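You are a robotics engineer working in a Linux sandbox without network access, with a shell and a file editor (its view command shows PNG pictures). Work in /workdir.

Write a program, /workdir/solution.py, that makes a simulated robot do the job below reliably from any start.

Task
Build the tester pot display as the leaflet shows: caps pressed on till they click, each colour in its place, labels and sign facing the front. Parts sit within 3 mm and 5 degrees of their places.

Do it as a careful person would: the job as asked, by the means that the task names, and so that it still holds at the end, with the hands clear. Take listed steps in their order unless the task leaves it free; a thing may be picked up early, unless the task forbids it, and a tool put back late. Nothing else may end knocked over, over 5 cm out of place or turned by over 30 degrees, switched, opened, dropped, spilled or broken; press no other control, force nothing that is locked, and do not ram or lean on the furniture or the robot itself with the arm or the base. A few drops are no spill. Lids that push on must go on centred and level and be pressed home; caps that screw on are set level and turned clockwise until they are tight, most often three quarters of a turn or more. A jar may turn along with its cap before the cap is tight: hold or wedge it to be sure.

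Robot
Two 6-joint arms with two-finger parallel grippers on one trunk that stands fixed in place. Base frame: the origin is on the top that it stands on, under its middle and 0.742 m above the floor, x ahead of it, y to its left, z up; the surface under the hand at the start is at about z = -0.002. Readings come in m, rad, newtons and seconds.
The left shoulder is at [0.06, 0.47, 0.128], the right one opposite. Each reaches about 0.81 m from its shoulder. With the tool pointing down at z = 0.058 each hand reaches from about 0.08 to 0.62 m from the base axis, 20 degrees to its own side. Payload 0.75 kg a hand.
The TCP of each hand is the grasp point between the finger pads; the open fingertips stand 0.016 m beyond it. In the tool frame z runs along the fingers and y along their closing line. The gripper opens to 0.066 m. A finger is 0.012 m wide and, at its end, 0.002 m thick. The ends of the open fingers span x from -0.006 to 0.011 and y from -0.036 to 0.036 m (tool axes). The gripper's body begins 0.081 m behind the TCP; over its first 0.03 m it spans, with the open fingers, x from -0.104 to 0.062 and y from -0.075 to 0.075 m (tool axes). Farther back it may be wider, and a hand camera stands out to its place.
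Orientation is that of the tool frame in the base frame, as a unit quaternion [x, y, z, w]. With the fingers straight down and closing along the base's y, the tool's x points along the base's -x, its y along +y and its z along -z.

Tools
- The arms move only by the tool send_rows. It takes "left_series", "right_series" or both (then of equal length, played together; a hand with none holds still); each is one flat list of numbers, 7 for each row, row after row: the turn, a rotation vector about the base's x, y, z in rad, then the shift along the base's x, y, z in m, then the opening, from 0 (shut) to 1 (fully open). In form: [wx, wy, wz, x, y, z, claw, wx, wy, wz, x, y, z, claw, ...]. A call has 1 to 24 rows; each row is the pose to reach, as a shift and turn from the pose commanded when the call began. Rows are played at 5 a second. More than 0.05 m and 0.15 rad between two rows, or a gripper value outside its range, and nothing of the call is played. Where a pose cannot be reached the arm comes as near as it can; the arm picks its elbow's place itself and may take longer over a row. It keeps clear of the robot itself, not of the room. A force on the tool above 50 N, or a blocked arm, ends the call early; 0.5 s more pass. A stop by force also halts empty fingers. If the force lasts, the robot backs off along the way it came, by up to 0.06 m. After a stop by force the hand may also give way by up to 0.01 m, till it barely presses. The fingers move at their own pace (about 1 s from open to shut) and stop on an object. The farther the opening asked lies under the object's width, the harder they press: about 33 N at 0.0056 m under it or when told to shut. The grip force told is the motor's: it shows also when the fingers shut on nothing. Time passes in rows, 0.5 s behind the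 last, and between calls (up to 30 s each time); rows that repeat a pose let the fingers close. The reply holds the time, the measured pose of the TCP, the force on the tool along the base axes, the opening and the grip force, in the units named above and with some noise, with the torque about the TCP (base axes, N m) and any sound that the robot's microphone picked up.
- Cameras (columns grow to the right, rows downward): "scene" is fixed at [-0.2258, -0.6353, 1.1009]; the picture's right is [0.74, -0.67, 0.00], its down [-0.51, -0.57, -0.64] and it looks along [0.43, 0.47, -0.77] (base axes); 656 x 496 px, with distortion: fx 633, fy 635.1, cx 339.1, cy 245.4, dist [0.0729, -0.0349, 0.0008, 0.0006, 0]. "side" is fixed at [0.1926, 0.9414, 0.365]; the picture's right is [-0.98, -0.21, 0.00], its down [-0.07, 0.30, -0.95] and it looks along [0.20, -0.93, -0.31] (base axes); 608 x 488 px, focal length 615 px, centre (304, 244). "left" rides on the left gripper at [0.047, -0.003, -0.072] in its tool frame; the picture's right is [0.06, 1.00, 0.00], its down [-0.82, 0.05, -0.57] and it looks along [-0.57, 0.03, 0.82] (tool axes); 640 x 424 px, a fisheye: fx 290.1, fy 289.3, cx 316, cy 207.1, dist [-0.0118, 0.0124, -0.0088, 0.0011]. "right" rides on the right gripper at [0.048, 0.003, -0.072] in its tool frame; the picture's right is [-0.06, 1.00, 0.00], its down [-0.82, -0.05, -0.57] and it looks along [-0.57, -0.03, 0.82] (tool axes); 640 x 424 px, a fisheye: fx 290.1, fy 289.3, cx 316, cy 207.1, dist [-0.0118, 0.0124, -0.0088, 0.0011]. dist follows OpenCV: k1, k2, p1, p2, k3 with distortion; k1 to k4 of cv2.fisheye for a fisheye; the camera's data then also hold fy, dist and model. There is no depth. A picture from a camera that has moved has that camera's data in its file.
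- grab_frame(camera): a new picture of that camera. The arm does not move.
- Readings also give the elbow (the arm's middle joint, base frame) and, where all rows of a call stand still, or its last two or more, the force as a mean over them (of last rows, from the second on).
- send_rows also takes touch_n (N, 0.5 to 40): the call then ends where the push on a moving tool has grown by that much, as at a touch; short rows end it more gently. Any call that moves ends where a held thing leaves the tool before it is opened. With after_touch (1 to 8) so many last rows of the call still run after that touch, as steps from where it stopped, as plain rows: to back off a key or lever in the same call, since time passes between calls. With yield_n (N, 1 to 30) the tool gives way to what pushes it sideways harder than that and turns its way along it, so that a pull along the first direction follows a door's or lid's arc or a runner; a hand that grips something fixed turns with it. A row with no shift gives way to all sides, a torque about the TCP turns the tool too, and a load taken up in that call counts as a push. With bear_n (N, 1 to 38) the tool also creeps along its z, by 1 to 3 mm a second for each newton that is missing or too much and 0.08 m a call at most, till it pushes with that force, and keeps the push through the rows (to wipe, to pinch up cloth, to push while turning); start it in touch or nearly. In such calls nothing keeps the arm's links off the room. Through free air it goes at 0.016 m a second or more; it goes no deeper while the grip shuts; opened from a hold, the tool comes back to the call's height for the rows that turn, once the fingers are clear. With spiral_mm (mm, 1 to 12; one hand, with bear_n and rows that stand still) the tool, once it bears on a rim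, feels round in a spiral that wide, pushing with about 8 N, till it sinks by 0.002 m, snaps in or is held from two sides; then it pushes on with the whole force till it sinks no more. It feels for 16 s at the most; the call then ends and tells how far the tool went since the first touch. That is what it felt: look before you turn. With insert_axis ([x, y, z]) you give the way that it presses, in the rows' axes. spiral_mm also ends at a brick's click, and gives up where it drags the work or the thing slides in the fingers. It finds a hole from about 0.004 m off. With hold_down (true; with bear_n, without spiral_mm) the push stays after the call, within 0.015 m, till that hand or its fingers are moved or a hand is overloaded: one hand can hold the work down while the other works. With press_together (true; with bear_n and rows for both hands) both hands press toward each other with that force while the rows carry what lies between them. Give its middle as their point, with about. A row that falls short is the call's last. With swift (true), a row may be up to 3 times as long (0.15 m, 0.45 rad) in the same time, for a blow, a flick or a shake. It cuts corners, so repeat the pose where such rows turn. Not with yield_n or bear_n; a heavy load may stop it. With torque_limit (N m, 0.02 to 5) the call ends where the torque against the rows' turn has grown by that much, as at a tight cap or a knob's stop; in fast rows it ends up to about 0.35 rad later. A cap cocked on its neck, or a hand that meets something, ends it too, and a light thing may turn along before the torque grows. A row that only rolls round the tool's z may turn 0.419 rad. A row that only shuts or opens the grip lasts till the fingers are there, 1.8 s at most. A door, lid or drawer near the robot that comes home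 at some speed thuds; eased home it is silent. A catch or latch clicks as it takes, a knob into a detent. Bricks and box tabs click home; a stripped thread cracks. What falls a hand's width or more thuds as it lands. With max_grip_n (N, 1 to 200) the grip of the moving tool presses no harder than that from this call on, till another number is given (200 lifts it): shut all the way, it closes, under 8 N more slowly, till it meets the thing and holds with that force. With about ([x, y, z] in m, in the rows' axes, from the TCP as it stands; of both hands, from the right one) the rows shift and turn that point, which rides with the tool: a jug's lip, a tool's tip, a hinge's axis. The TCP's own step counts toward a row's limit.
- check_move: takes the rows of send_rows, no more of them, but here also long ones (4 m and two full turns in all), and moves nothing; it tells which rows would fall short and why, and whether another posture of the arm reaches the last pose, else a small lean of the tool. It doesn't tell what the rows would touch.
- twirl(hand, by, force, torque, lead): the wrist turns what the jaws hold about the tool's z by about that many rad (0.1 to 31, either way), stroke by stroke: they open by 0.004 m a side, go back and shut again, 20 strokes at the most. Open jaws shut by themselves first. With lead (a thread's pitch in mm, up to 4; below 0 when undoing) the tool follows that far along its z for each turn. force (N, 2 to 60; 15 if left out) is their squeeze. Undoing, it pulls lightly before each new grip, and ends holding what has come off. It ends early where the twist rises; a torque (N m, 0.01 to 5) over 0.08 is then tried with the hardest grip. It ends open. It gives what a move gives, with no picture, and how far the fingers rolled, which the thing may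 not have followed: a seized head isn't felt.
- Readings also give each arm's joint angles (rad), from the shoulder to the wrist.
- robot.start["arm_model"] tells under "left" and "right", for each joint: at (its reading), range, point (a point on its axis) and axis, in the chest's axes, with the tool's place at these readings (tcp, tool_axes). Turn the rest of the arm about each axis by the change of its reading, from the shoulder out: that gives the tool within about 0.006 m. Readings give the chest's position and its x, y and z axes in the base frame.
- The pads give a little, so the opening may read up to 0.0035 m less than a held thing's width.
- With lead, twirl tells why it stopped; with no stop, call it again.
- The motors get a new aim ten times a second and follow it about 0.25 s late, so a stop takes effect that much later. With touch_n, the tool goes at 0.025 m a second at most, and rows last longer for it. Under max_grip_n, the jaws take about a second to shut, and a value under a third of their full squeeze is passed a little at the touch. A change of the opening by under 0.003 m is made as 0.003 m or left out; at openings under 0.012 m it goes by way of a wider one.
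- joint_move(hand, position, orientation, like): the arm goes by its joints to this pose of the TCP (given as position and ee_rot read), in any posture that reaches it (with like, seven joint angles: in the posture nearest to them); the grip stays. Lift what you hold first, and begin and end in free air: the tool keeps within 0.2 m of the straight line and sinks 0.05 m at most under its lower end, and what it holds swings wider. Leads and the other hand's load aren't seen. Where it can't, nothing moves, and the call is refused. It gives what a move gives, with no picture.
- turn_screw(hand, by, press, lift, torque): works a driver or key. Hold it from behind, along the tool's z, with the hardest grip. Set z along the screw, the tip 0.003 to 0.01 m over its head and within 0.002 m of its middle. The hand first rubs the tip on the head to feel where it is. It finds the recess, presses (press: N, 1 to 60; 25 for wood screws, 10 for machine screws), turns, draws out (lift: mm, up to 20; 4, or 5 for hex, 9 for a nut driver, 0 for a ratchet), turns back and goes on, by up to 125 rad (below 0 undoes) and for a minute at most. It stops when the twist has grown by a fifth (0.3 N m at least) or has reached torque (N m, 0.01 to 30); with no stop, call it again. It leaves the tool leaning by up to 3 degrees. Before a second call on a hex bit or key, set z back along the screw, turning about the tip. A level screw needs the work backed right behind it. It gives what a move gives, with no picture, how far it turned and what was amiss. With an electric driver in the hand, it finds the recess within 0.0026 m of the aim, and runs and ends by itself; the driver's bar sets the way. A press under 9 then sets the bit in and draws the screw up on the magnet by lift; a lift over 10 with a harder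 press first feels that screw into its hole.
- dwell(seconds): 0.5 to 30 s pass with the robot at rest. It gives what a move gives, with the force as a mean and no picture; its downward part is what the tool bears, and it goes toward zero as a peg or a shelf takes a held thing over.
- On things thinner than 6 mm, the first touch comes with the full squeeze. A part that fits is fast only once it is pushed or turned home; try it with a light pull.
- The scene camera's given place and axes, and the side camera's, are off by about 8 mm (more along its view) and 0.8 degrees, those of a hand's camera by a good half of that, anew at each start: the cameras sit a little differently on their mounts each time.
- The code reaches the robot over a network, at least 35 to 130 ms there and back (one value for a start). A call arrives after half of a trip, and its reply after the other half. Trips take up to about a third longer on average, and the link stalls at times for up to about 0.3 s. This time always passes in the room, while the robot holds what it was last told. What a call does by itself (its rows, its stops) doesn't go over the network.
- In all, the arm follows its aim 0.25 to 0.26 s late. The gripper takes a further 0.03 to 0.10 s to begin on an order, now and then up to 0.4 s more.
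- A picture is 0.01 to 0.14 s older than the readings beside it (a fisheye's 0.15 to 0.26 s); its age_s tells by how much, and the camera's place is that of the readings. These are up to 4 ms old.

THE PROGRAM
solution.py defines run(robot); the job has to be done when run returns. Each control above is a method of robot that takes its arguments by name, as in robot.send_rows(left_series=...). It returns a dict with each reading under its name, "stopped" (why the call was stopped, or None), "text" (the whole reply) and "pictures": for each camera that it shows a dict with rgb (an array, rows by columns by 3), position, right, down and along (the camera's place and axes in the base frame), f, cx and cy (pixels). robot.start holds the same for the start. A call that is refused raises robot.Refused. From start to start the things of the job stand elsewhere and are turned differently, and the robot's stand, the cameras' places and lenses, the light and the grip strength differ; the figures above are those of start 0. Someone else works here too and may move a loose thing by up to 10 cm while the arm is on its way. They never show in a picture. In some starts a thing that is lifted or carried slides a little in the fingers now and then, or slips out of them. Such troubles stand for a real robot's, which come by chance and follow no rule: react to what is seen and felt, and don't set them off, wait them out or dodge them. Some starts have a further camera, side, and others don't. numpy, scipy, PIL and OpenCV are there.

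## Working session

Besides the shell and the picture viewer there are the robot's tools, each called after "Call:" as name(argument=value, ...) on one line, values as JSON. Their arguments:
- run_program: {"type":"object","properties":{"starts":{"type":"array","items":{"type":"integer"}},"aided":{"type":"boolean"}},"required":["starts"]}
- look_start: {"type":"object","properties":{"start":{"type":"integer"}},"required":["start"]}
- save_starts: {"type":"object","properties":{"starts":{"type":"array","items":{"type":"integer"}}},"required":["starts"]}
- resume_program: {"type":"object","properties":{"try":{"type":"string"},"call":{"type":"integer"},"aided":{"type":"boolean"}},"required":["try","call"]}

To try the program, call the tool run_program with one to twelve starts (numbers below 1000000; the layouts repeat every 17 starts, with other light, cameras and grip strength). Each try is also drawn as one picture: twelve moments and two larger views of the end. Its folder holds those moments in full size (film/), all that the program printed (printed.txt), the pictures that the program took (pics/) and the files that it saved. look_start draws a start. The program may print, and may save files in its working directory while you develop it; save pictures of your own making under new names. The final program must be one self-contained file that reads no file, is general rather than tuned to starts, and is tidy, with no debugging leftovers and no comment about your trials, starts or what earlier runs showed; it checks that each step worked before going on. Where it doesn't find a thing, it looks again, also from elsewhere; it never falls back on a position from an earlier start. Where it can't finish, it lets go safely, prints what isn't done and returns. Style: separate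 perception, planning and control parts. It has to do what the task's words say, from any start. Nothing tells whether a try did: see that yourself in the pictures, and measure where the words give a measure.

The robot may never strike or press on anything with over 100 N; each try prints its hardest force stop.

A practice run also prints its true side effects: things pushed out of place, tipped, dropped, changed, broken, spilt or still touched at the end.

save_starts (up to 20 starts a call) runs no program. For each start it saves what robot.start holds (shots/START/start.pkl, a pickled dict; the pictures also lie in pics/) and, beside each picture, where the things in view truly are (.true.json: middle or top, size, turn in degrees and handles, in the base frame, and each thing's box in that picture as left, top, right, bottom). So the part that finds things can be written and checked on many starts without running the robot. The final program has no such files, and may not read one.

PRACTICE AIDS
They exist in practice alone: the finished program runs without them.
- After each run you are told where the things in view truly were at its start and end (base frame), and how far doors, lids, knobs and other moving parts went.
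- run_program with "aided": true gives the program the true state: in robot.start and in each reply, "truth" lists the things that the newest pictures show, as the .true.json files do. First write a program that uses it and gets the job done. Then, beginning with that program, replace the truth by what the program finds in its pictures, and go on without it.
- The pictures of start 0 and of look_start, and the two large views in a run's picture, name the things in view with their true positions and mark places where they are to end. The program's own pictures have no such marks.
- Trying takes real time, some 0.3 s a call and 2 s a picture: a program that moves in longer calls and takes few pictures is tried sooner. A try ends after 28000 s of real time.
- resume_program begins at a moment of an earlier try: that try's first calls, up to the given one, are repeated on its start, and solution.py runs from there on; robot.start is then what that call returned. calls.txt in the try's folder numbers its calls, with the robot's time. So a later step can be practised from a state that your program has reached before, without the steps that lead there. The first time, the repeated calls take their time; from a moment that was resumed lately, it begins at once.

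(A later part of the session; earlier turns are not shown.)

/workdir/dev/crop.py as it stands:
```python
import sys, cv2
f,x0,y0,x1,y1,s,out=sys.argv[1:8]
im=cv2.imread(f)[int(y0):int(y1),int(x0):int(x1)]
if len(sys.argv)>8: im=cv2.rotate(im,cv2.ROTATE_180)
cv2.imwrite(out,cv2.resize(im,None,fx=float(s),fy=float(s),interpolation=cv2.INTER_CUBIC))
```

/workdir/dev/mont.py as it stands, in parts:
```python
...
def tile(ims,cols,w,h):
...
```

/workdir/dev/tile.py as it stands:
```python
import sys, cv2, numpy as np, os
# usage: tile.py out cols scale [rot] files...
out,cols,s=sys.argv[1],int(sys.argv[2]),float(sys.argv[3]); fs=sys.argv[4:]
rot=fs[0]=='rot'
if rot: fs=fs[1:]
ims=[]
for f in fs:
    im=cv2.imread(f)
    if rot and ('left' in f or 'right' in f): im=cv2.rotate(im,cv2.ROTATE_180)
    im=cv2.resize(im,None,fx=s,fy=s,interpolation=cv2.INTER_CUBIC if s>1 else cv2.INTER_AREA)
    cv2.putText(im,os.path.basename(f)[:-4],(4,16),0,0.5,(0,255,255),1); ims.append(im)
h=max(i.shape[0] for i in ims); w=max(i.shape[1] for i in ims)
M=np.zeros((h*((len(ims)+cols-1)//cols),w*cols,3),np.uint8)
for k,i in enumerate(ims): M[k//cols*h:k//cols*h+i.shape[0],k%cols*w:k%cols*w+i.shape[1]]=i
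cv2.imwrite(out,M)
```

View /workdir/view/a.png

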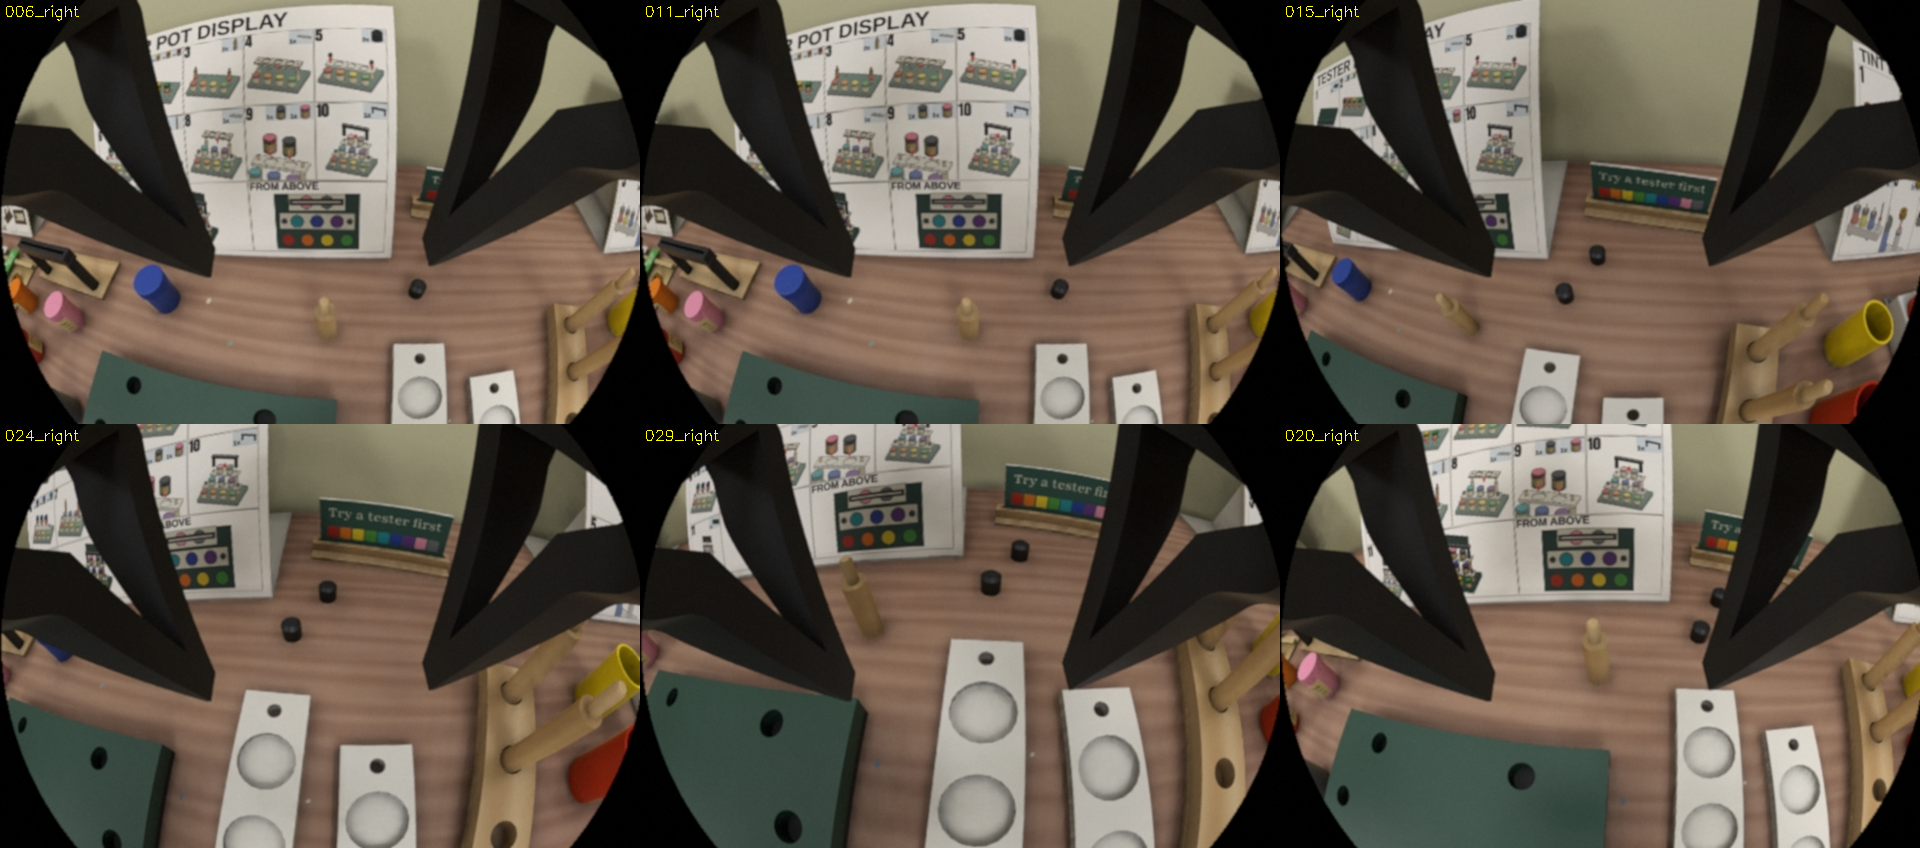

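```bash
cd /workdir
cat > dev/kin.py <<'E'
import numpy as np
from scipy.spatial.transform import Rotation as Rot
def rx(a): c,s=np.cos(a),np.sin(a); return np.array([[1,0,0],[0,c,-s],[0,s,c]])
def ry(a): c,s=np.cos(a),np.sin(a); return np.array([[c,0,s],[0,1,0],[-s,0,c]])
def rz(a): c,s=np.cos(a),np.sin(a); return np.array([[c,-s,0],[s,c,0],[0,0,1]])
SIDE={'left':1,'right':-1}
L1=np.hypot(.3,.06); A1=np.arctan2(.06,.3); L2=.3; L3=.1997
def six(q): return np.array([q[0],q[1],q[3],q[4],q[5],q[6]])
def chain(h,q):
    s=SIDE[h]; sh=np.array([.06,.47*s,.128])
    R0=rz(-s*q[0]); R1=R0@ry(q[1]); el=sh+R1@np.array([.06,0,.3])
    R2=R1@ry(q[2]); wr=el+R2[:,2]*L2
    R3=R2@rz(-s*q[3]); R4=R3@ry(q[4]); R5=R4@rz(-s*q[5])
    tcp=wr+R5[:,2]*L3
    pts=np.array([sh,sh,el,wr,wr,wr])
    ax=np.array([-s*R0[:,2],R1[:,1],R2[:,1],-s*R3[:,2],R4[:,1],-s*R5[:,2]])
    return tcp,R5,pts,ax
def fk(h,q): return chain(h,q)[:2]
def jac(h,q):
    t,R,p,a=chain(h,q); return np.vstack([np.cross(a,t-p).T,a.T])
def ik(h,p,R):
    s=SIDE[h]; w=np.array(p)-R[:,2]*L3-np.array([.06,.47*s,.128])
    q0=-s*np.arctan2(w[1],w[0]); r=np.hypot(w[0],w[1]); d=np.hypot(r,w[2])
    c=(d*d-L1*L1-L2*L2)/(2*L1*L2)
    if abs(c)>1: return None
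    e=np.arccos(c); q1=np.arctan2(r,w[2])-np.arctan2(L2*np.sin(e),L1+L2*np.cos(e))-A1; q2=e+A1
    M=(rz(-s*q0)@ry(q1+q2)).T@R
    q4=np.arccos(np.clip(M[2,2],-1,1)); a=np.arctan2(M[1,2],M[0,2]); b=np.arctan2(M[2,1],-M[2,0])
    return np.array([q0,q1,q2,-s*a,q4,-s*b])
DOWN=np.diag([-1.,1,-1])
def tool(yaw,tilt=0): return rz(yaw)@ry(-tilt)@DOWN
if __name__=='__main__':
    import pickle
    for s in (0,2,5,15):
        d=pickle.load(open(f'/workdir/shots/{s}/start.pkl','rb'))
        for h in SIDE:
            q=six(d['arm_model'][h]['at']); p,R=fk(h,q)
            print(np.round(p-d[h+'_position'],4),np.round((Rot.from_matrix(R)*Rot.from_quat(d[h+'_ee_rot']).inv()).as_rotvec(),4),np.round(ik(h,p,R)-q,5))
            P=d['pictures'][h]; 
            print('   cam',np.round(R.T@(P['position']-p),4),np.round(R.T@P['right'],4),np.round(R.T@P['along'],4))
E
python3 dev/kin.py
cat > dev/lab.py <<'E'
import numpy as np, pickle, time
from kin import *
class Lab:
    def __init__(s,robot):
        s.robot=robot; s.r=robot.start; s.log=[]; s.shots=[]
        s.cmd={h:s.pose(h) for h in SIDE}; s.g={h:1.0 for h in SIDE}
    def pose(s,h): return np.array(s.r[h+'_position']),Rot.from_quat(s.r[h+'_ee_rot']).as_matrix()
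    def q(s,h): return six(s.r[h+'_joint angles'])
    def rec(s,h,tag=''):
        s.log.append(dict(h=h,tag=tag,cmd=s.cmd[h],r={k:v for k,v in s.r.items() if k not in('pictures','arm_model')}))
    def go(s,h,p,R,g=None,hold=0,step=.04,tag='',**kw):
        if g is not None: s.g[h]=g
        p=np.array(p,float)
        if ik(h,p,R) is None: print('unreachable',h,p); return False
        p0,R0=s.cmd[h]; dp=p-p0; w=Rot.from_matrix(R@R0.T).as_rotvec()
        n=int(max(np.linalg.norm(dp)/step,np.linalg.norm(w)/0.13))+1
        if n+hold>24:
            s.go(h,p0+dp/2,Rot.from_rotvec(w/2).as_matrix()@R0,step=step,**kw); return s.go(h,p,R,hold=hold,step=step,tag=tag,**kw)
        rows=[]
        for i in list(range(1,n+1))+[n]*hold: rows+=list(w*i/n)+list(dp*i/n)+[s.g[h]]
        s.r=s.robot.send_rows(**{h+'_series':[float(x) for x in rows]},**kw)
        s.cmd[h]=(p,R); s.rec(h,tag)
        ex=[l for l in s.r['text'].split('\n') if not l.startswith(('left_','right_','chest','clock','left joints','right joints'))]
        if ex or s.r['stopped']: print(tag,'stopped',s.r['stopped'],ex)
        return True
    def shot(s,h,tag=''):
        r=s.robot.grab_frame(camera=h); P=dict(r['pictures'][h])
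        P.update(h=h,tag=tag,truth=r.get('truth'),r={k:v for k,v in s.r.items() if k not in('pictures','arm_model')})
        s.shots.append(P); return P
    def save(s): pickle.dump(dict(log=s.log,shots=s.shots,start=s.robot.start),open('data.pkl','wb'))
E
```

```text
[ 0.0002 -0.0003 -0.0003] [ 0.0015  0.0025 -0.0009] [ 0. -0.  0. -0. -0.  0.]
   cam [ 0.0471 -0.0033 -0.0725] [6.110e-02 9.982e-01 8.000e-04] [-0.5743  0.0345  0.8179]
[ 0.0003  0.0003 -0.    ] [-0.0008  0.0023  0.0016] [ 0. -0.  0.  0. -0.  0.]
   cam [ 0.0478  0.0028 -0.0715] [-6.030e-02  9.981e-01  5.000e-04] [-0.5739 -0.035   0.8181]
[ 0.0002 -0.0002 -0.0005] [ 0.001  -0.0001 -0.0008] [ 0. -0.  0.  0. -0.  0.]
   cam [ 0.047  -0.0029 -0.073 ] [ 0.0596  0.9982 -0.0011] [-0.5741  0.0352  0.8181]
[0.0001 0.0003 0.0001] [-0.0018  0.0015  0.0015] [-0. -0.  0. -0. -0. -0.]
   cam [ 0.0475  0.0028 -0.0717] [-6.150e-02  9.981e-01 -8.000e-04] [-0.5741 -0.0347  0.8181]
[ 0.0003 -0.0004 -0.0003] [-0.0001  0.0009 -0.    ] [-0. -0.  0.  0. -0.  0.]
   cam [ 0.0468 -0.0028 -0.0727] [0.0616 0.998  0.0011] [-0.574   0.0345  0.8183]
[ 0.0002  0.0003 -0.0001] [-0.001   0.001   0.0004] [-0. -0.  0. -0.  0.  0.]
   cam [ 0.0473  0.003  -0.0715] [-0.0594  0.9983  0.0015] [-0.5741 -0.0354  0.818 ]
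[ 0.0001 -0.0004 -0.0002] [-0.0002  0.001  -0.0005] [ 0. -0.  0. -0.  0.  0.]
   cam [ 0.0469 -0.0029 -0.0727] [0.0615 0.9981 0.    ] [-0.574   0.0353  0.8181]
[ 0.0002  0.0003 -0.0002] [0.0019 0.0024 0.0004] [ 0.  0. -0.  0.  0.  0.]
   cam [ 0.0476  0.0027 -0.0716] [-0.0596  0.9983  0.    ] [-0.574  -0.0343  0.8181]
```

```bash
cd /workdir; cat > solution.py <<'E'
import sys; sys.path.insert(0,'/workdir/dev')
from lab import *
def run(robot):
    L=Lab(robot); rng=np.random.default_rng(1)
    # leaflet
    L.go('right',[.3,-.3,.2],tool(0))
    for p,y,t in(([.50,.17,.2],-.3,.5),([.55,.12,.2],-.3,.6),([.55,.2,.2],-.1,.5),([.55,.2,.13],-.1,.4),([.54,.1,.12],-.3,.5)):
        if L.go('left',p,tool(y,t),hold=2): L.shot('left','leaflet')
    L.go('left',[.35,.3,.2],tool(0))
    for p,y,t in(([.50,-.08,.2],.3,.5),([.55,-.03,.2],.3,.65),([.55,-.03,.14],.3,.55),([.52,-.02,.11],.3,.5)):
        if L.go('right',p,tool(y,t),hold=2): L.shot('right','leaflet')
    L.go('right',[.3,-.3,.2],tool(0))
    B=np.array([.322,.086,.024])
    for h in('left','right'):
        n=0;yaw=0
        while n<26:
            s=SIDE[h]
            yaw=-s*(1.0+2.4*np.sin(n*.5))+rng.normal()*.2
            z=rng.uniform(.07,.2)
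            d=np.array([np.cos(yaw),np.sin(yaw),0])
            p=B+rng.normal(size=3)*[.04,.04,0]-d*(z*.4)+[0,s*.03,z]
            rad=np.arctan2(p[1]-.47*s,p[0]-.06); t=rng.choice([0,0,.25,.5]) if h=='left' else rng.choice([0,.25,.4,.55])
            R=rz(rad)@ry(-t)@rz(-rad)@tool(yaw)
            q=ik(h,p,R)
            if q is None or q[2]<.4 or abs(q[5])>2.9 or np.hypot(p[0],p[1])<.22: continue
            L.go(h,p,R,hold=3); L.shot(h,'base'); n+=1
        L.go(h,[.3,.3*s,.2],tool(-s*.6))
    L.save()
E
```

```text
(no output)
```

Call:
run_program(starts=[0])

```text
start 0: the program ran to its end; ended at 165 s after 127 calls; force stops 0; side effects: none; picture: runs/004_start0/film.png
truly, at the start (base frame, m): display base middle [0.322, 0.086, 0.011], turned -98.0 degrees; short post middle [0.143, -0.366, 0.036], turned 31.0 degrees; short post middle [0.473, -0.057, 0.036], turned 98.0 degrees; long post middle [0.355, -0.324, 0.069], turned -112.0 degrees; long post middle [0.411, -0.346, 0.069], turned -112.0 degrees; long shelf middle [0.324, -0.128, 0.003], turned 170.0 degrees; short shelf middle [0.303, -0.21, 0.003], turned -8.0 degrees; sign arch middle [0.545, 0.35, 0.046], turned -100.0 degrees; header sign middle [0.621, -0.274, 0.038], turned -107.0 degrees; red tester pot middle [0.41, 0.379, 0.024], turned 64.0 degrees; orange tester pot middle [0.49, 0.446, 0.024], turned -126.0 degrees; yellow tester pot middle [0.177, 0.186, 0.024], turned -88.0 degrees; green tester pot middle [0.407, 0.455, 0.024], turned -134.0 degrees; teal tester pot middle [0.293, 0.471, 0.024], turned -67.0 degrees; blue tester pot middle [0.518, 0.142, 0.024], turned -165.0 degrees; purple tester pot middle [0.226, 0.288, 0.024], turned -66.0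 degrees
truly, at the end (base frame, m): display base middle [0.322, 0.086, 0.011], turned -98.0 degrees; short post middle [0.143, -0.366, 0.036], turned 31.0 degrees; short post middle [0.473, -0.057, 0.036], turned 98.0 degrees; long post middle [0.355, -0.324, 0.069], turned -112.0 degrees; long post middle [0.411, -0.346, 0.069], turned -112.0 degrees; long shelf middle [0.324, -0.128, 0.003], turned 170.0 degrees; short shelf middle [0.303, -0.21, 0.003], turned -8.0 degrees; sign arch middle [0.545, 0.35, 0.046], turned -100.0 degrees; header sign middle [0.621, -0.274, 0.038], turned -107.0 degrees; red tester pot middle [0.41, 0.379, 0.024], turned 64.0 degrees; orange tester pot middle [0.49, 0.446, 0.024], turned -126.0 degrees; yellow tester pot middle [0.177, 0.186, 0.024], turned -88.0 degrees; green tester pot middle [0.407, 0.455, 0.024], turned -134.0 degrees; teal tester pot middle [0.293, 0.471, 0.024], turned -67.0 degrees; blue tester pot middle [0.518, 0.142, 0.024], turned -165.0 degrees; purple tester pot middle [0.226, 0.288, 0.024], turned -66.0 degrees
```

```bash
cd /workdir; ls runs/004_start0/pics/*.png | wc -l; python3 dev/tile.py view/a.png 3 1 rot $(ls runs/004_start0/pics/*.png | tail -n +5 | head -9)
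```

```text
65
```

View /workdir/view/a.png

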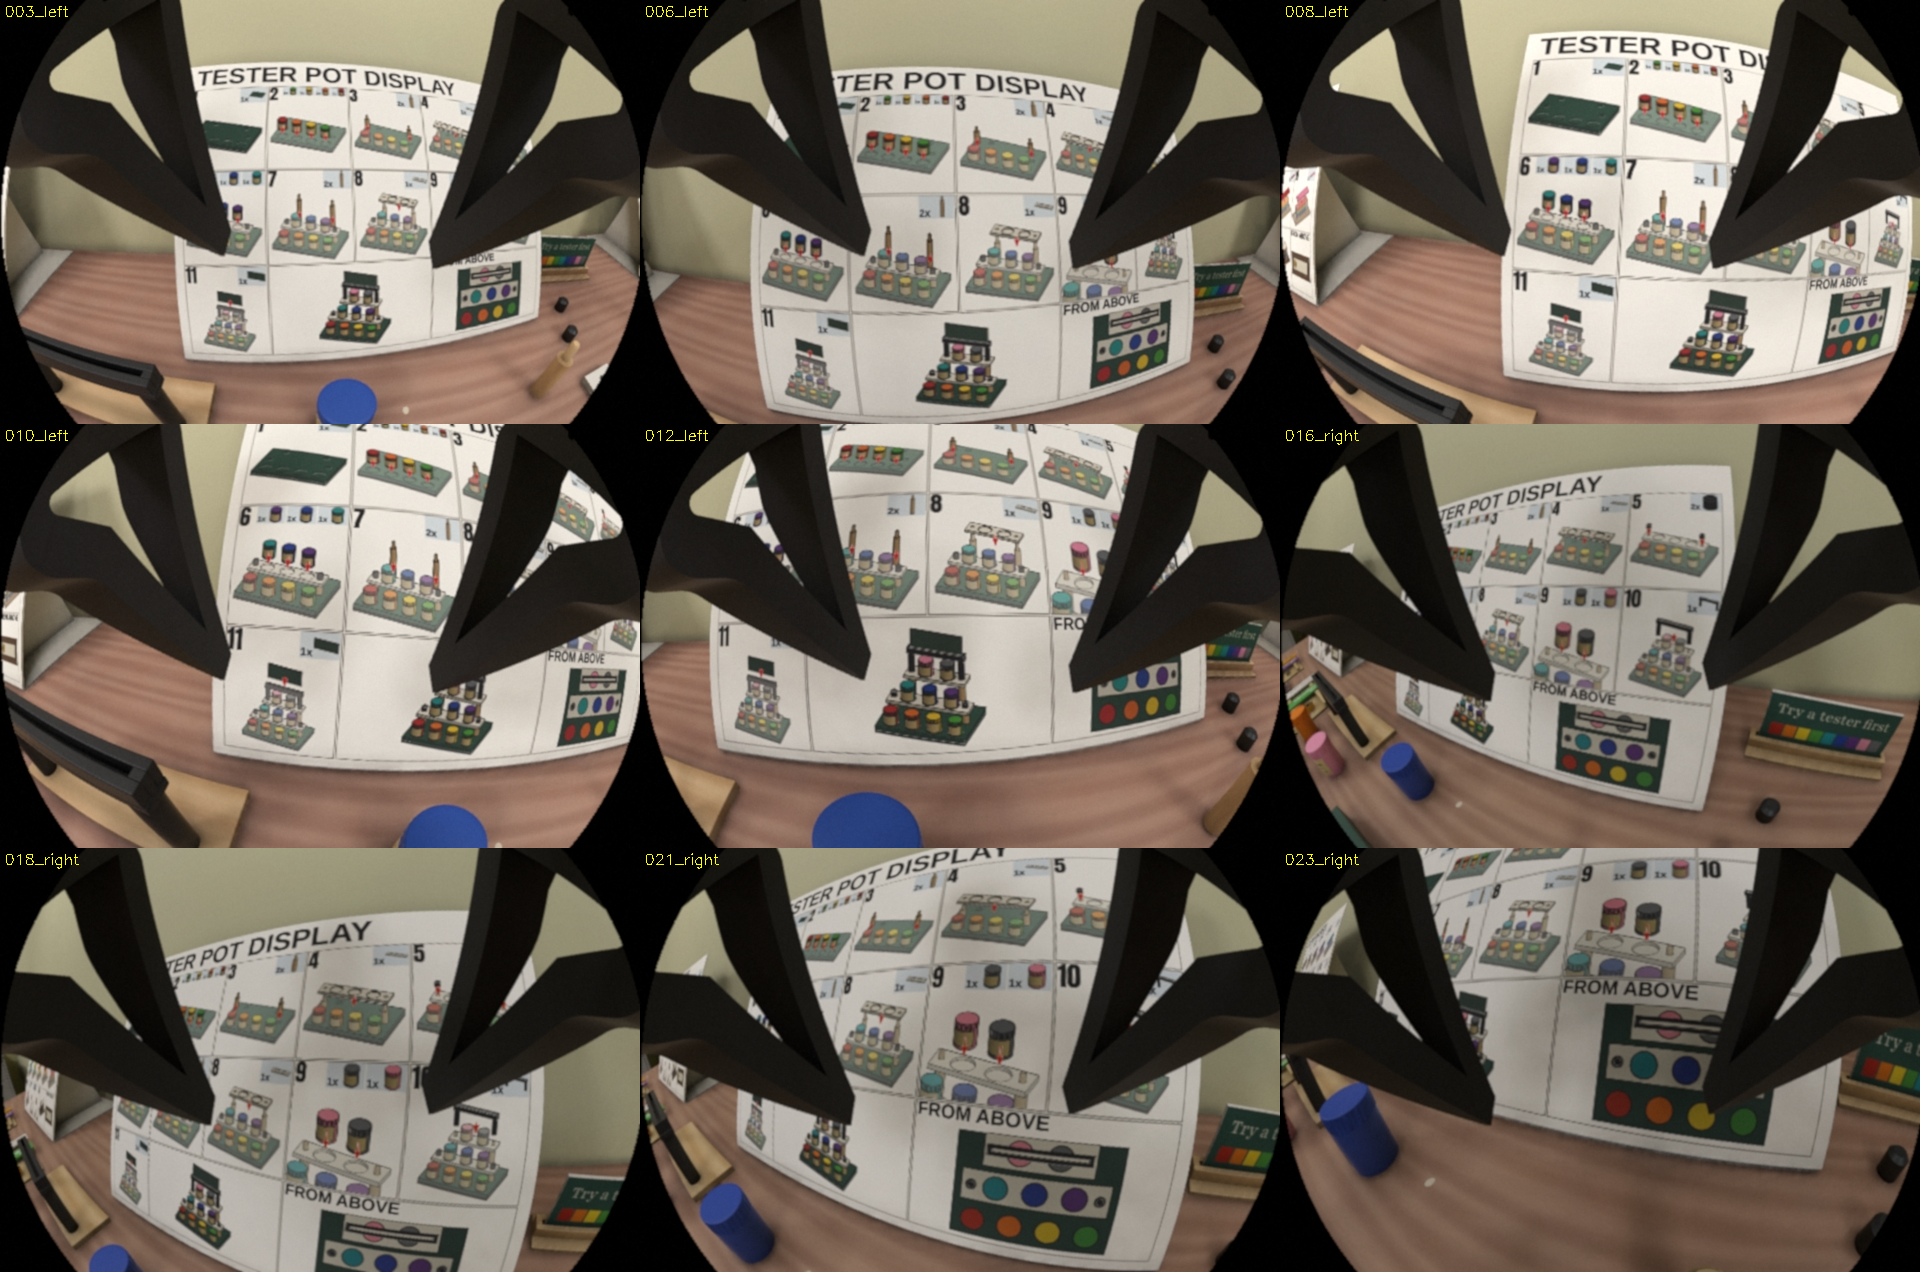

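```bash
cd /workdir; python3 dev/tile.py view/a.png 4 0.75 rot $(ls runs/004_start0/pics/*.png | tail -n +14 | awk 'NR%4==1' | head -12)
```

```text
(no output)
```

View /workdir/view/a.png

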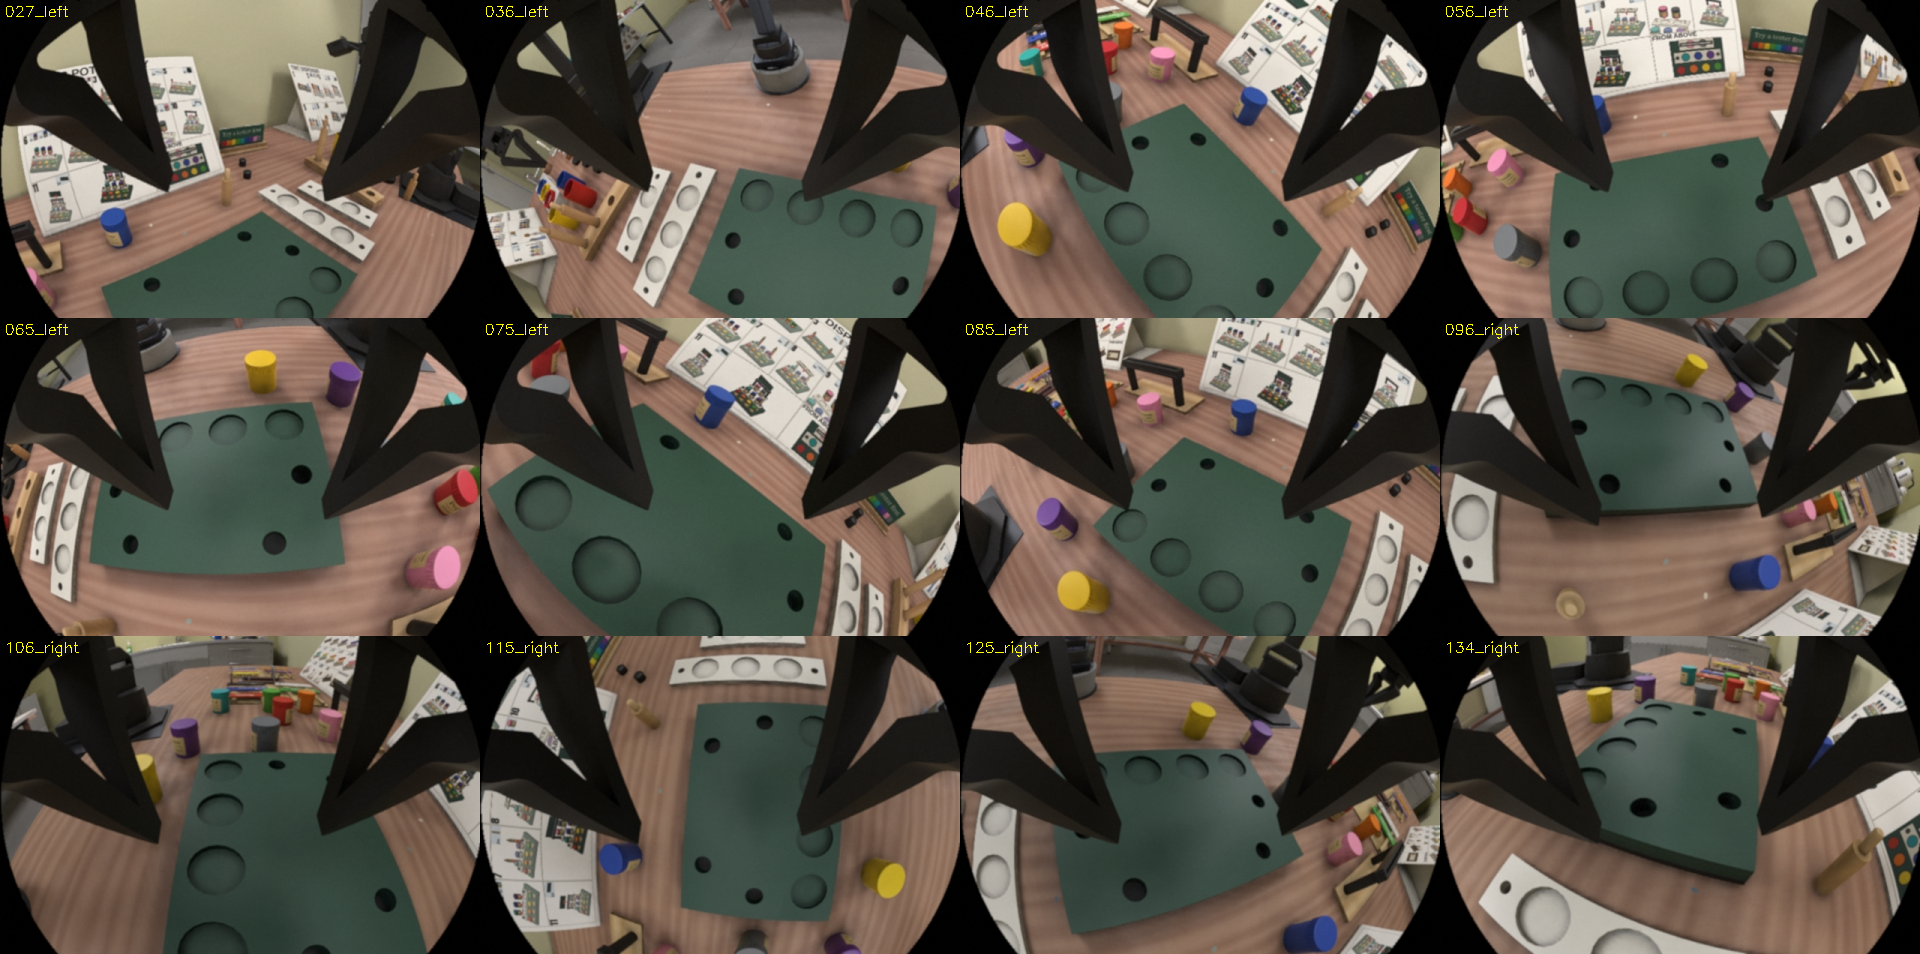

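```bash
cd /workdir; cat > dev/cam.py <<'E'
import numpy as np, cv2
class Cam:
    def __init__(s,P):
        s.rgb=P['rgb']; s.fx=P['f']; s.fy=P.get('fy',P['f']); s.cx=P['cx']; s.cy=P['cy']
        s.dist=np.array(P.get('dist',np.zeros(5)),float); s.fish=P.get('model')=='fisheye'
        s.p=np.array(P['position'],float); R=np.array([P['right'],P['down'],P['along']],float).T
        u,_,vt=np.linalg.svd(R); s.R=u@vt
    def pix(s,X):
        x,y,z=X[...,0],X[...,1],X[...,2]; k=s.dist
        if s.fish:
            r=np.hypot(x,y)+1e-12; t=np.arctan2(r,z); t2=np.minimum(t*t,2.5)
            m=t*(1+t2*(k[0]+t2*(k[1]+t2*(k[2]+t2*k[3]))))/r; a,b=x*m,y*m
        else:
            z=np.maximum(z,1e-3); x=x/z;y=y/z; r2=x*x+y*y; q=np.minimum(r2,1.); m=1+q*(k[0]+q*(k[1]+q*k[4]))
            a=x*m+2*k[2]*x*y+k[3]*(r2+2*x*x); b=y*m+k[2]*(r2+2*y*y)+2*k[3]*x*y
        return np.stack([s.cx+s.fx*a,s.cy+s.fy*b],-1)
    def proj(s,X): return s.pix((np.asarray(X)-s.p)@s.R)
    def local_ray(s,uv):
        uv=np.asarray(uv,float); a=(uv[...,0]-s.cx)/s.fx; b=(uv[...,1]-s.cy)/s.fy; k=s.dist
        r=np.hypot(a,b)+1e-12; t=r.copy()
        if s.fish:
            for _ in range(6):
                t2=t*t; t=r/(1+t2*(k[0]+t2*(k[1]+t2*(k[2]+t2*k[3]))))
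            return np.stack([a/r*np.sin(t),b/r*np.sin(t),np.cos(t)],-1)
        for _ in range(6): t2=t*t; t=r/(1+t2*(k[0]+t2*k[1]))
        d=np.stack([a*t/r,b*t/r,np.ones_like(a)],-1); return d/np.linalg.norm(d,axis=-1,keepdims=True)
    def ray(s,uv): return s.local_ray(uv)@s.R.T
    def onz(s,uv,z):
        d=s.ray(uv); return s.p+d*((z-s.p[2])/d[...,2])[...,None]
    def rect(s,o,ex,ey,w,h,res):
        u=(np.arange(int(w/res))+.5)*res-w/2; v=(np.arange(int(h/res))+.5)*res-h/2
        X=np.array(o)+u[None,:,None]*np.array(ex)-v[:,None,None]*np.array(ey)
        m=s.proj(X).astype(np.float32); return cv2.remap(s.rgb,m[...,0],m[...,1],cv2.INTER_CUBIC)
E
cat > dev/t1.py <<'E'
import pickle,sys; sys.path.insert(0,'dev')
from cam import *; from kin import *; from mont import tile
D=pickle.load(open('runs/004_start0/data.pkl','rb'))
S=[p for p in D['shots'] if p['tag']=='base']
R=rz(np.radians(-98)); ims=[]
for i in range(0,52,3)[:12]:
    c=Cam(S[i+2]); im=c.rect([.322,.086,.024],R[:,0],R[:,1],.36,.27,.00075)
    cv2.rectangle(im,(60,56),(420,304),(255,0,0),1); ims.append((i+2,im))
cv2.imwrite('view/a.png',tile(ims,4,480,360)[...,::-1])
for l in D['log'][10:60:2]:
    h=l['h']; qc=ik(h,*l['cmd']); q=six(l['r'][h+'_joint angles']); print(h,np.round(q-qc,3),np.round((l['r'][h+'_position']-l['cmd'][0])*1000,1),l['r'][h+'_contact_force'])
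E
python3 dev/t1.py
```

```text
right [-0.008  0.019  0.036  0.012 -0.019 -0.014] [ -1.2  -5.  -24.7] [8.9, 10.1, 0.7]
left [-0.015  0.002 -0.008  0.023  0.01  -0.02 ] [1.8 1.3 0.8] [0.5, -0.4, 0.6]
left [-0.005  0.039 -0.035  0.003  0.057 -0.004] [  0.8   1.5 -11.3] [5.1, -5.5, -0.1]
left [-0.005  0.044 -0.038  0.014  0.053 -0.01 ] [  0.9  -1.7 -10.6] [4.8, -6.7, 2.1]
left [-0.011  0.021 -0.022  0.035  0.035 -0.034] [-0.3 -0.9 -3.1] [4.4, -3.0, 1.9]
left [ 0.006  0.    -0.009 -0.016  0.015  0.009] [-0.3  0.9  2.7] [0.8, -3.0, 1.7]
left [ 0.008  0.002 -0.002 -0.021  0.017  0.012] [-2.1  2.4 -0.3] [-4.5, 6.2, -3.0]
left [ 0.002  0.027 -0.004  0.     0.002  0.003] [ -0.1  -1.7 -11.1] [4.4, -7.0, 2.0]
left [-0.001  0.046 -0.032  0.009  0.053 -0.001] [ -1.6   0.3 -12.6] [-0.3, 0.2, -2.6]
left [-0.004  0.013 -0.055 -0.003  0.057 -0.007] [ 3.6 -0.3  8.9] [0.8, 0.9, 2.7]
left [-0.005  0.047 -0.03   0.012  0.043 -0.012] [ 0.9 -0.5 -8.8] [1.1, -1.9, -2.9]
left [ 0.006 -0.022  0.01  -0.019 -0.     0.017] [-1.9  2.   6.2] [-0.2, 2.0, 1.4]
left [ 0.002  0.045 -0.035 -0.017  0.039 -0.   ] [ 3.8 -0.6 -8.6] [3.3, -7.6, 1.6]
left [ 0.01   0.031 -0.004 -0.014  0.007  0.01 ] [ -1.3  -1.4 -12.4] [0.3, 1.1, -3.5]
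left [-0.003  0.008  0.004  0.014  0.008 -0.009] [-2.8 -0.3 -3.4] [-1.2, -0.6, -3.5]
right [-0.002  0.026 -0.051  0.019  0.056 -0.012] [-2.3  0.8  0.6] [-5.5, -7.5, -4.7]
right [-0.001  0.013 -0.031 -0.007  0.053  0.005] [-0.1 -4.  -0.2] [-5.1, -8.4, -2.9]
right [-0.006  0.058 -0.052  0.014  0.059 -0.015] [  1.3  -0.7 -18.7] [5.0, 7.1, 0.4]
right [ 0.002 -0.014  0.036  0.009 -0.017 -0.008] [-4.9 -1.6 -3.3] [-5.2, -8.1, -0.4]
right [ 0.005  0.015 -0.032 -0.019  0.033  0.005] [ 0.4 -1.2  0.9] [-4.3, -8.8, -3.6]
right [ 0.002 -0.013  0.024 -0.01  -0.005  0.004] [-0.4 -2.8  1.3] [-5.3, -11.6, -3.1]
right [-0.009 -0.002 -0.004  0.019  0.015 -0.006] [-0.6 -2.1  2. ] [-3.9, -8.2, -3.0]
right [-0.002  0.015 -0.042 -0.007  0.063  0.004] [ 0.6 -2.2  0.9] [1.3, 2.9, 1.5]
right [-0.002  0.037 -0.064  0.007  0.06  -0.013] [-0.6 -0.2 -1. ] [-4.9, -9.4, -4.4]
right [-0.005  0.009 -0.018  0.009  0.012 -0.006] [ 0.9 -0.7  0.5] [-5.8, -11.7, -3.1]
```

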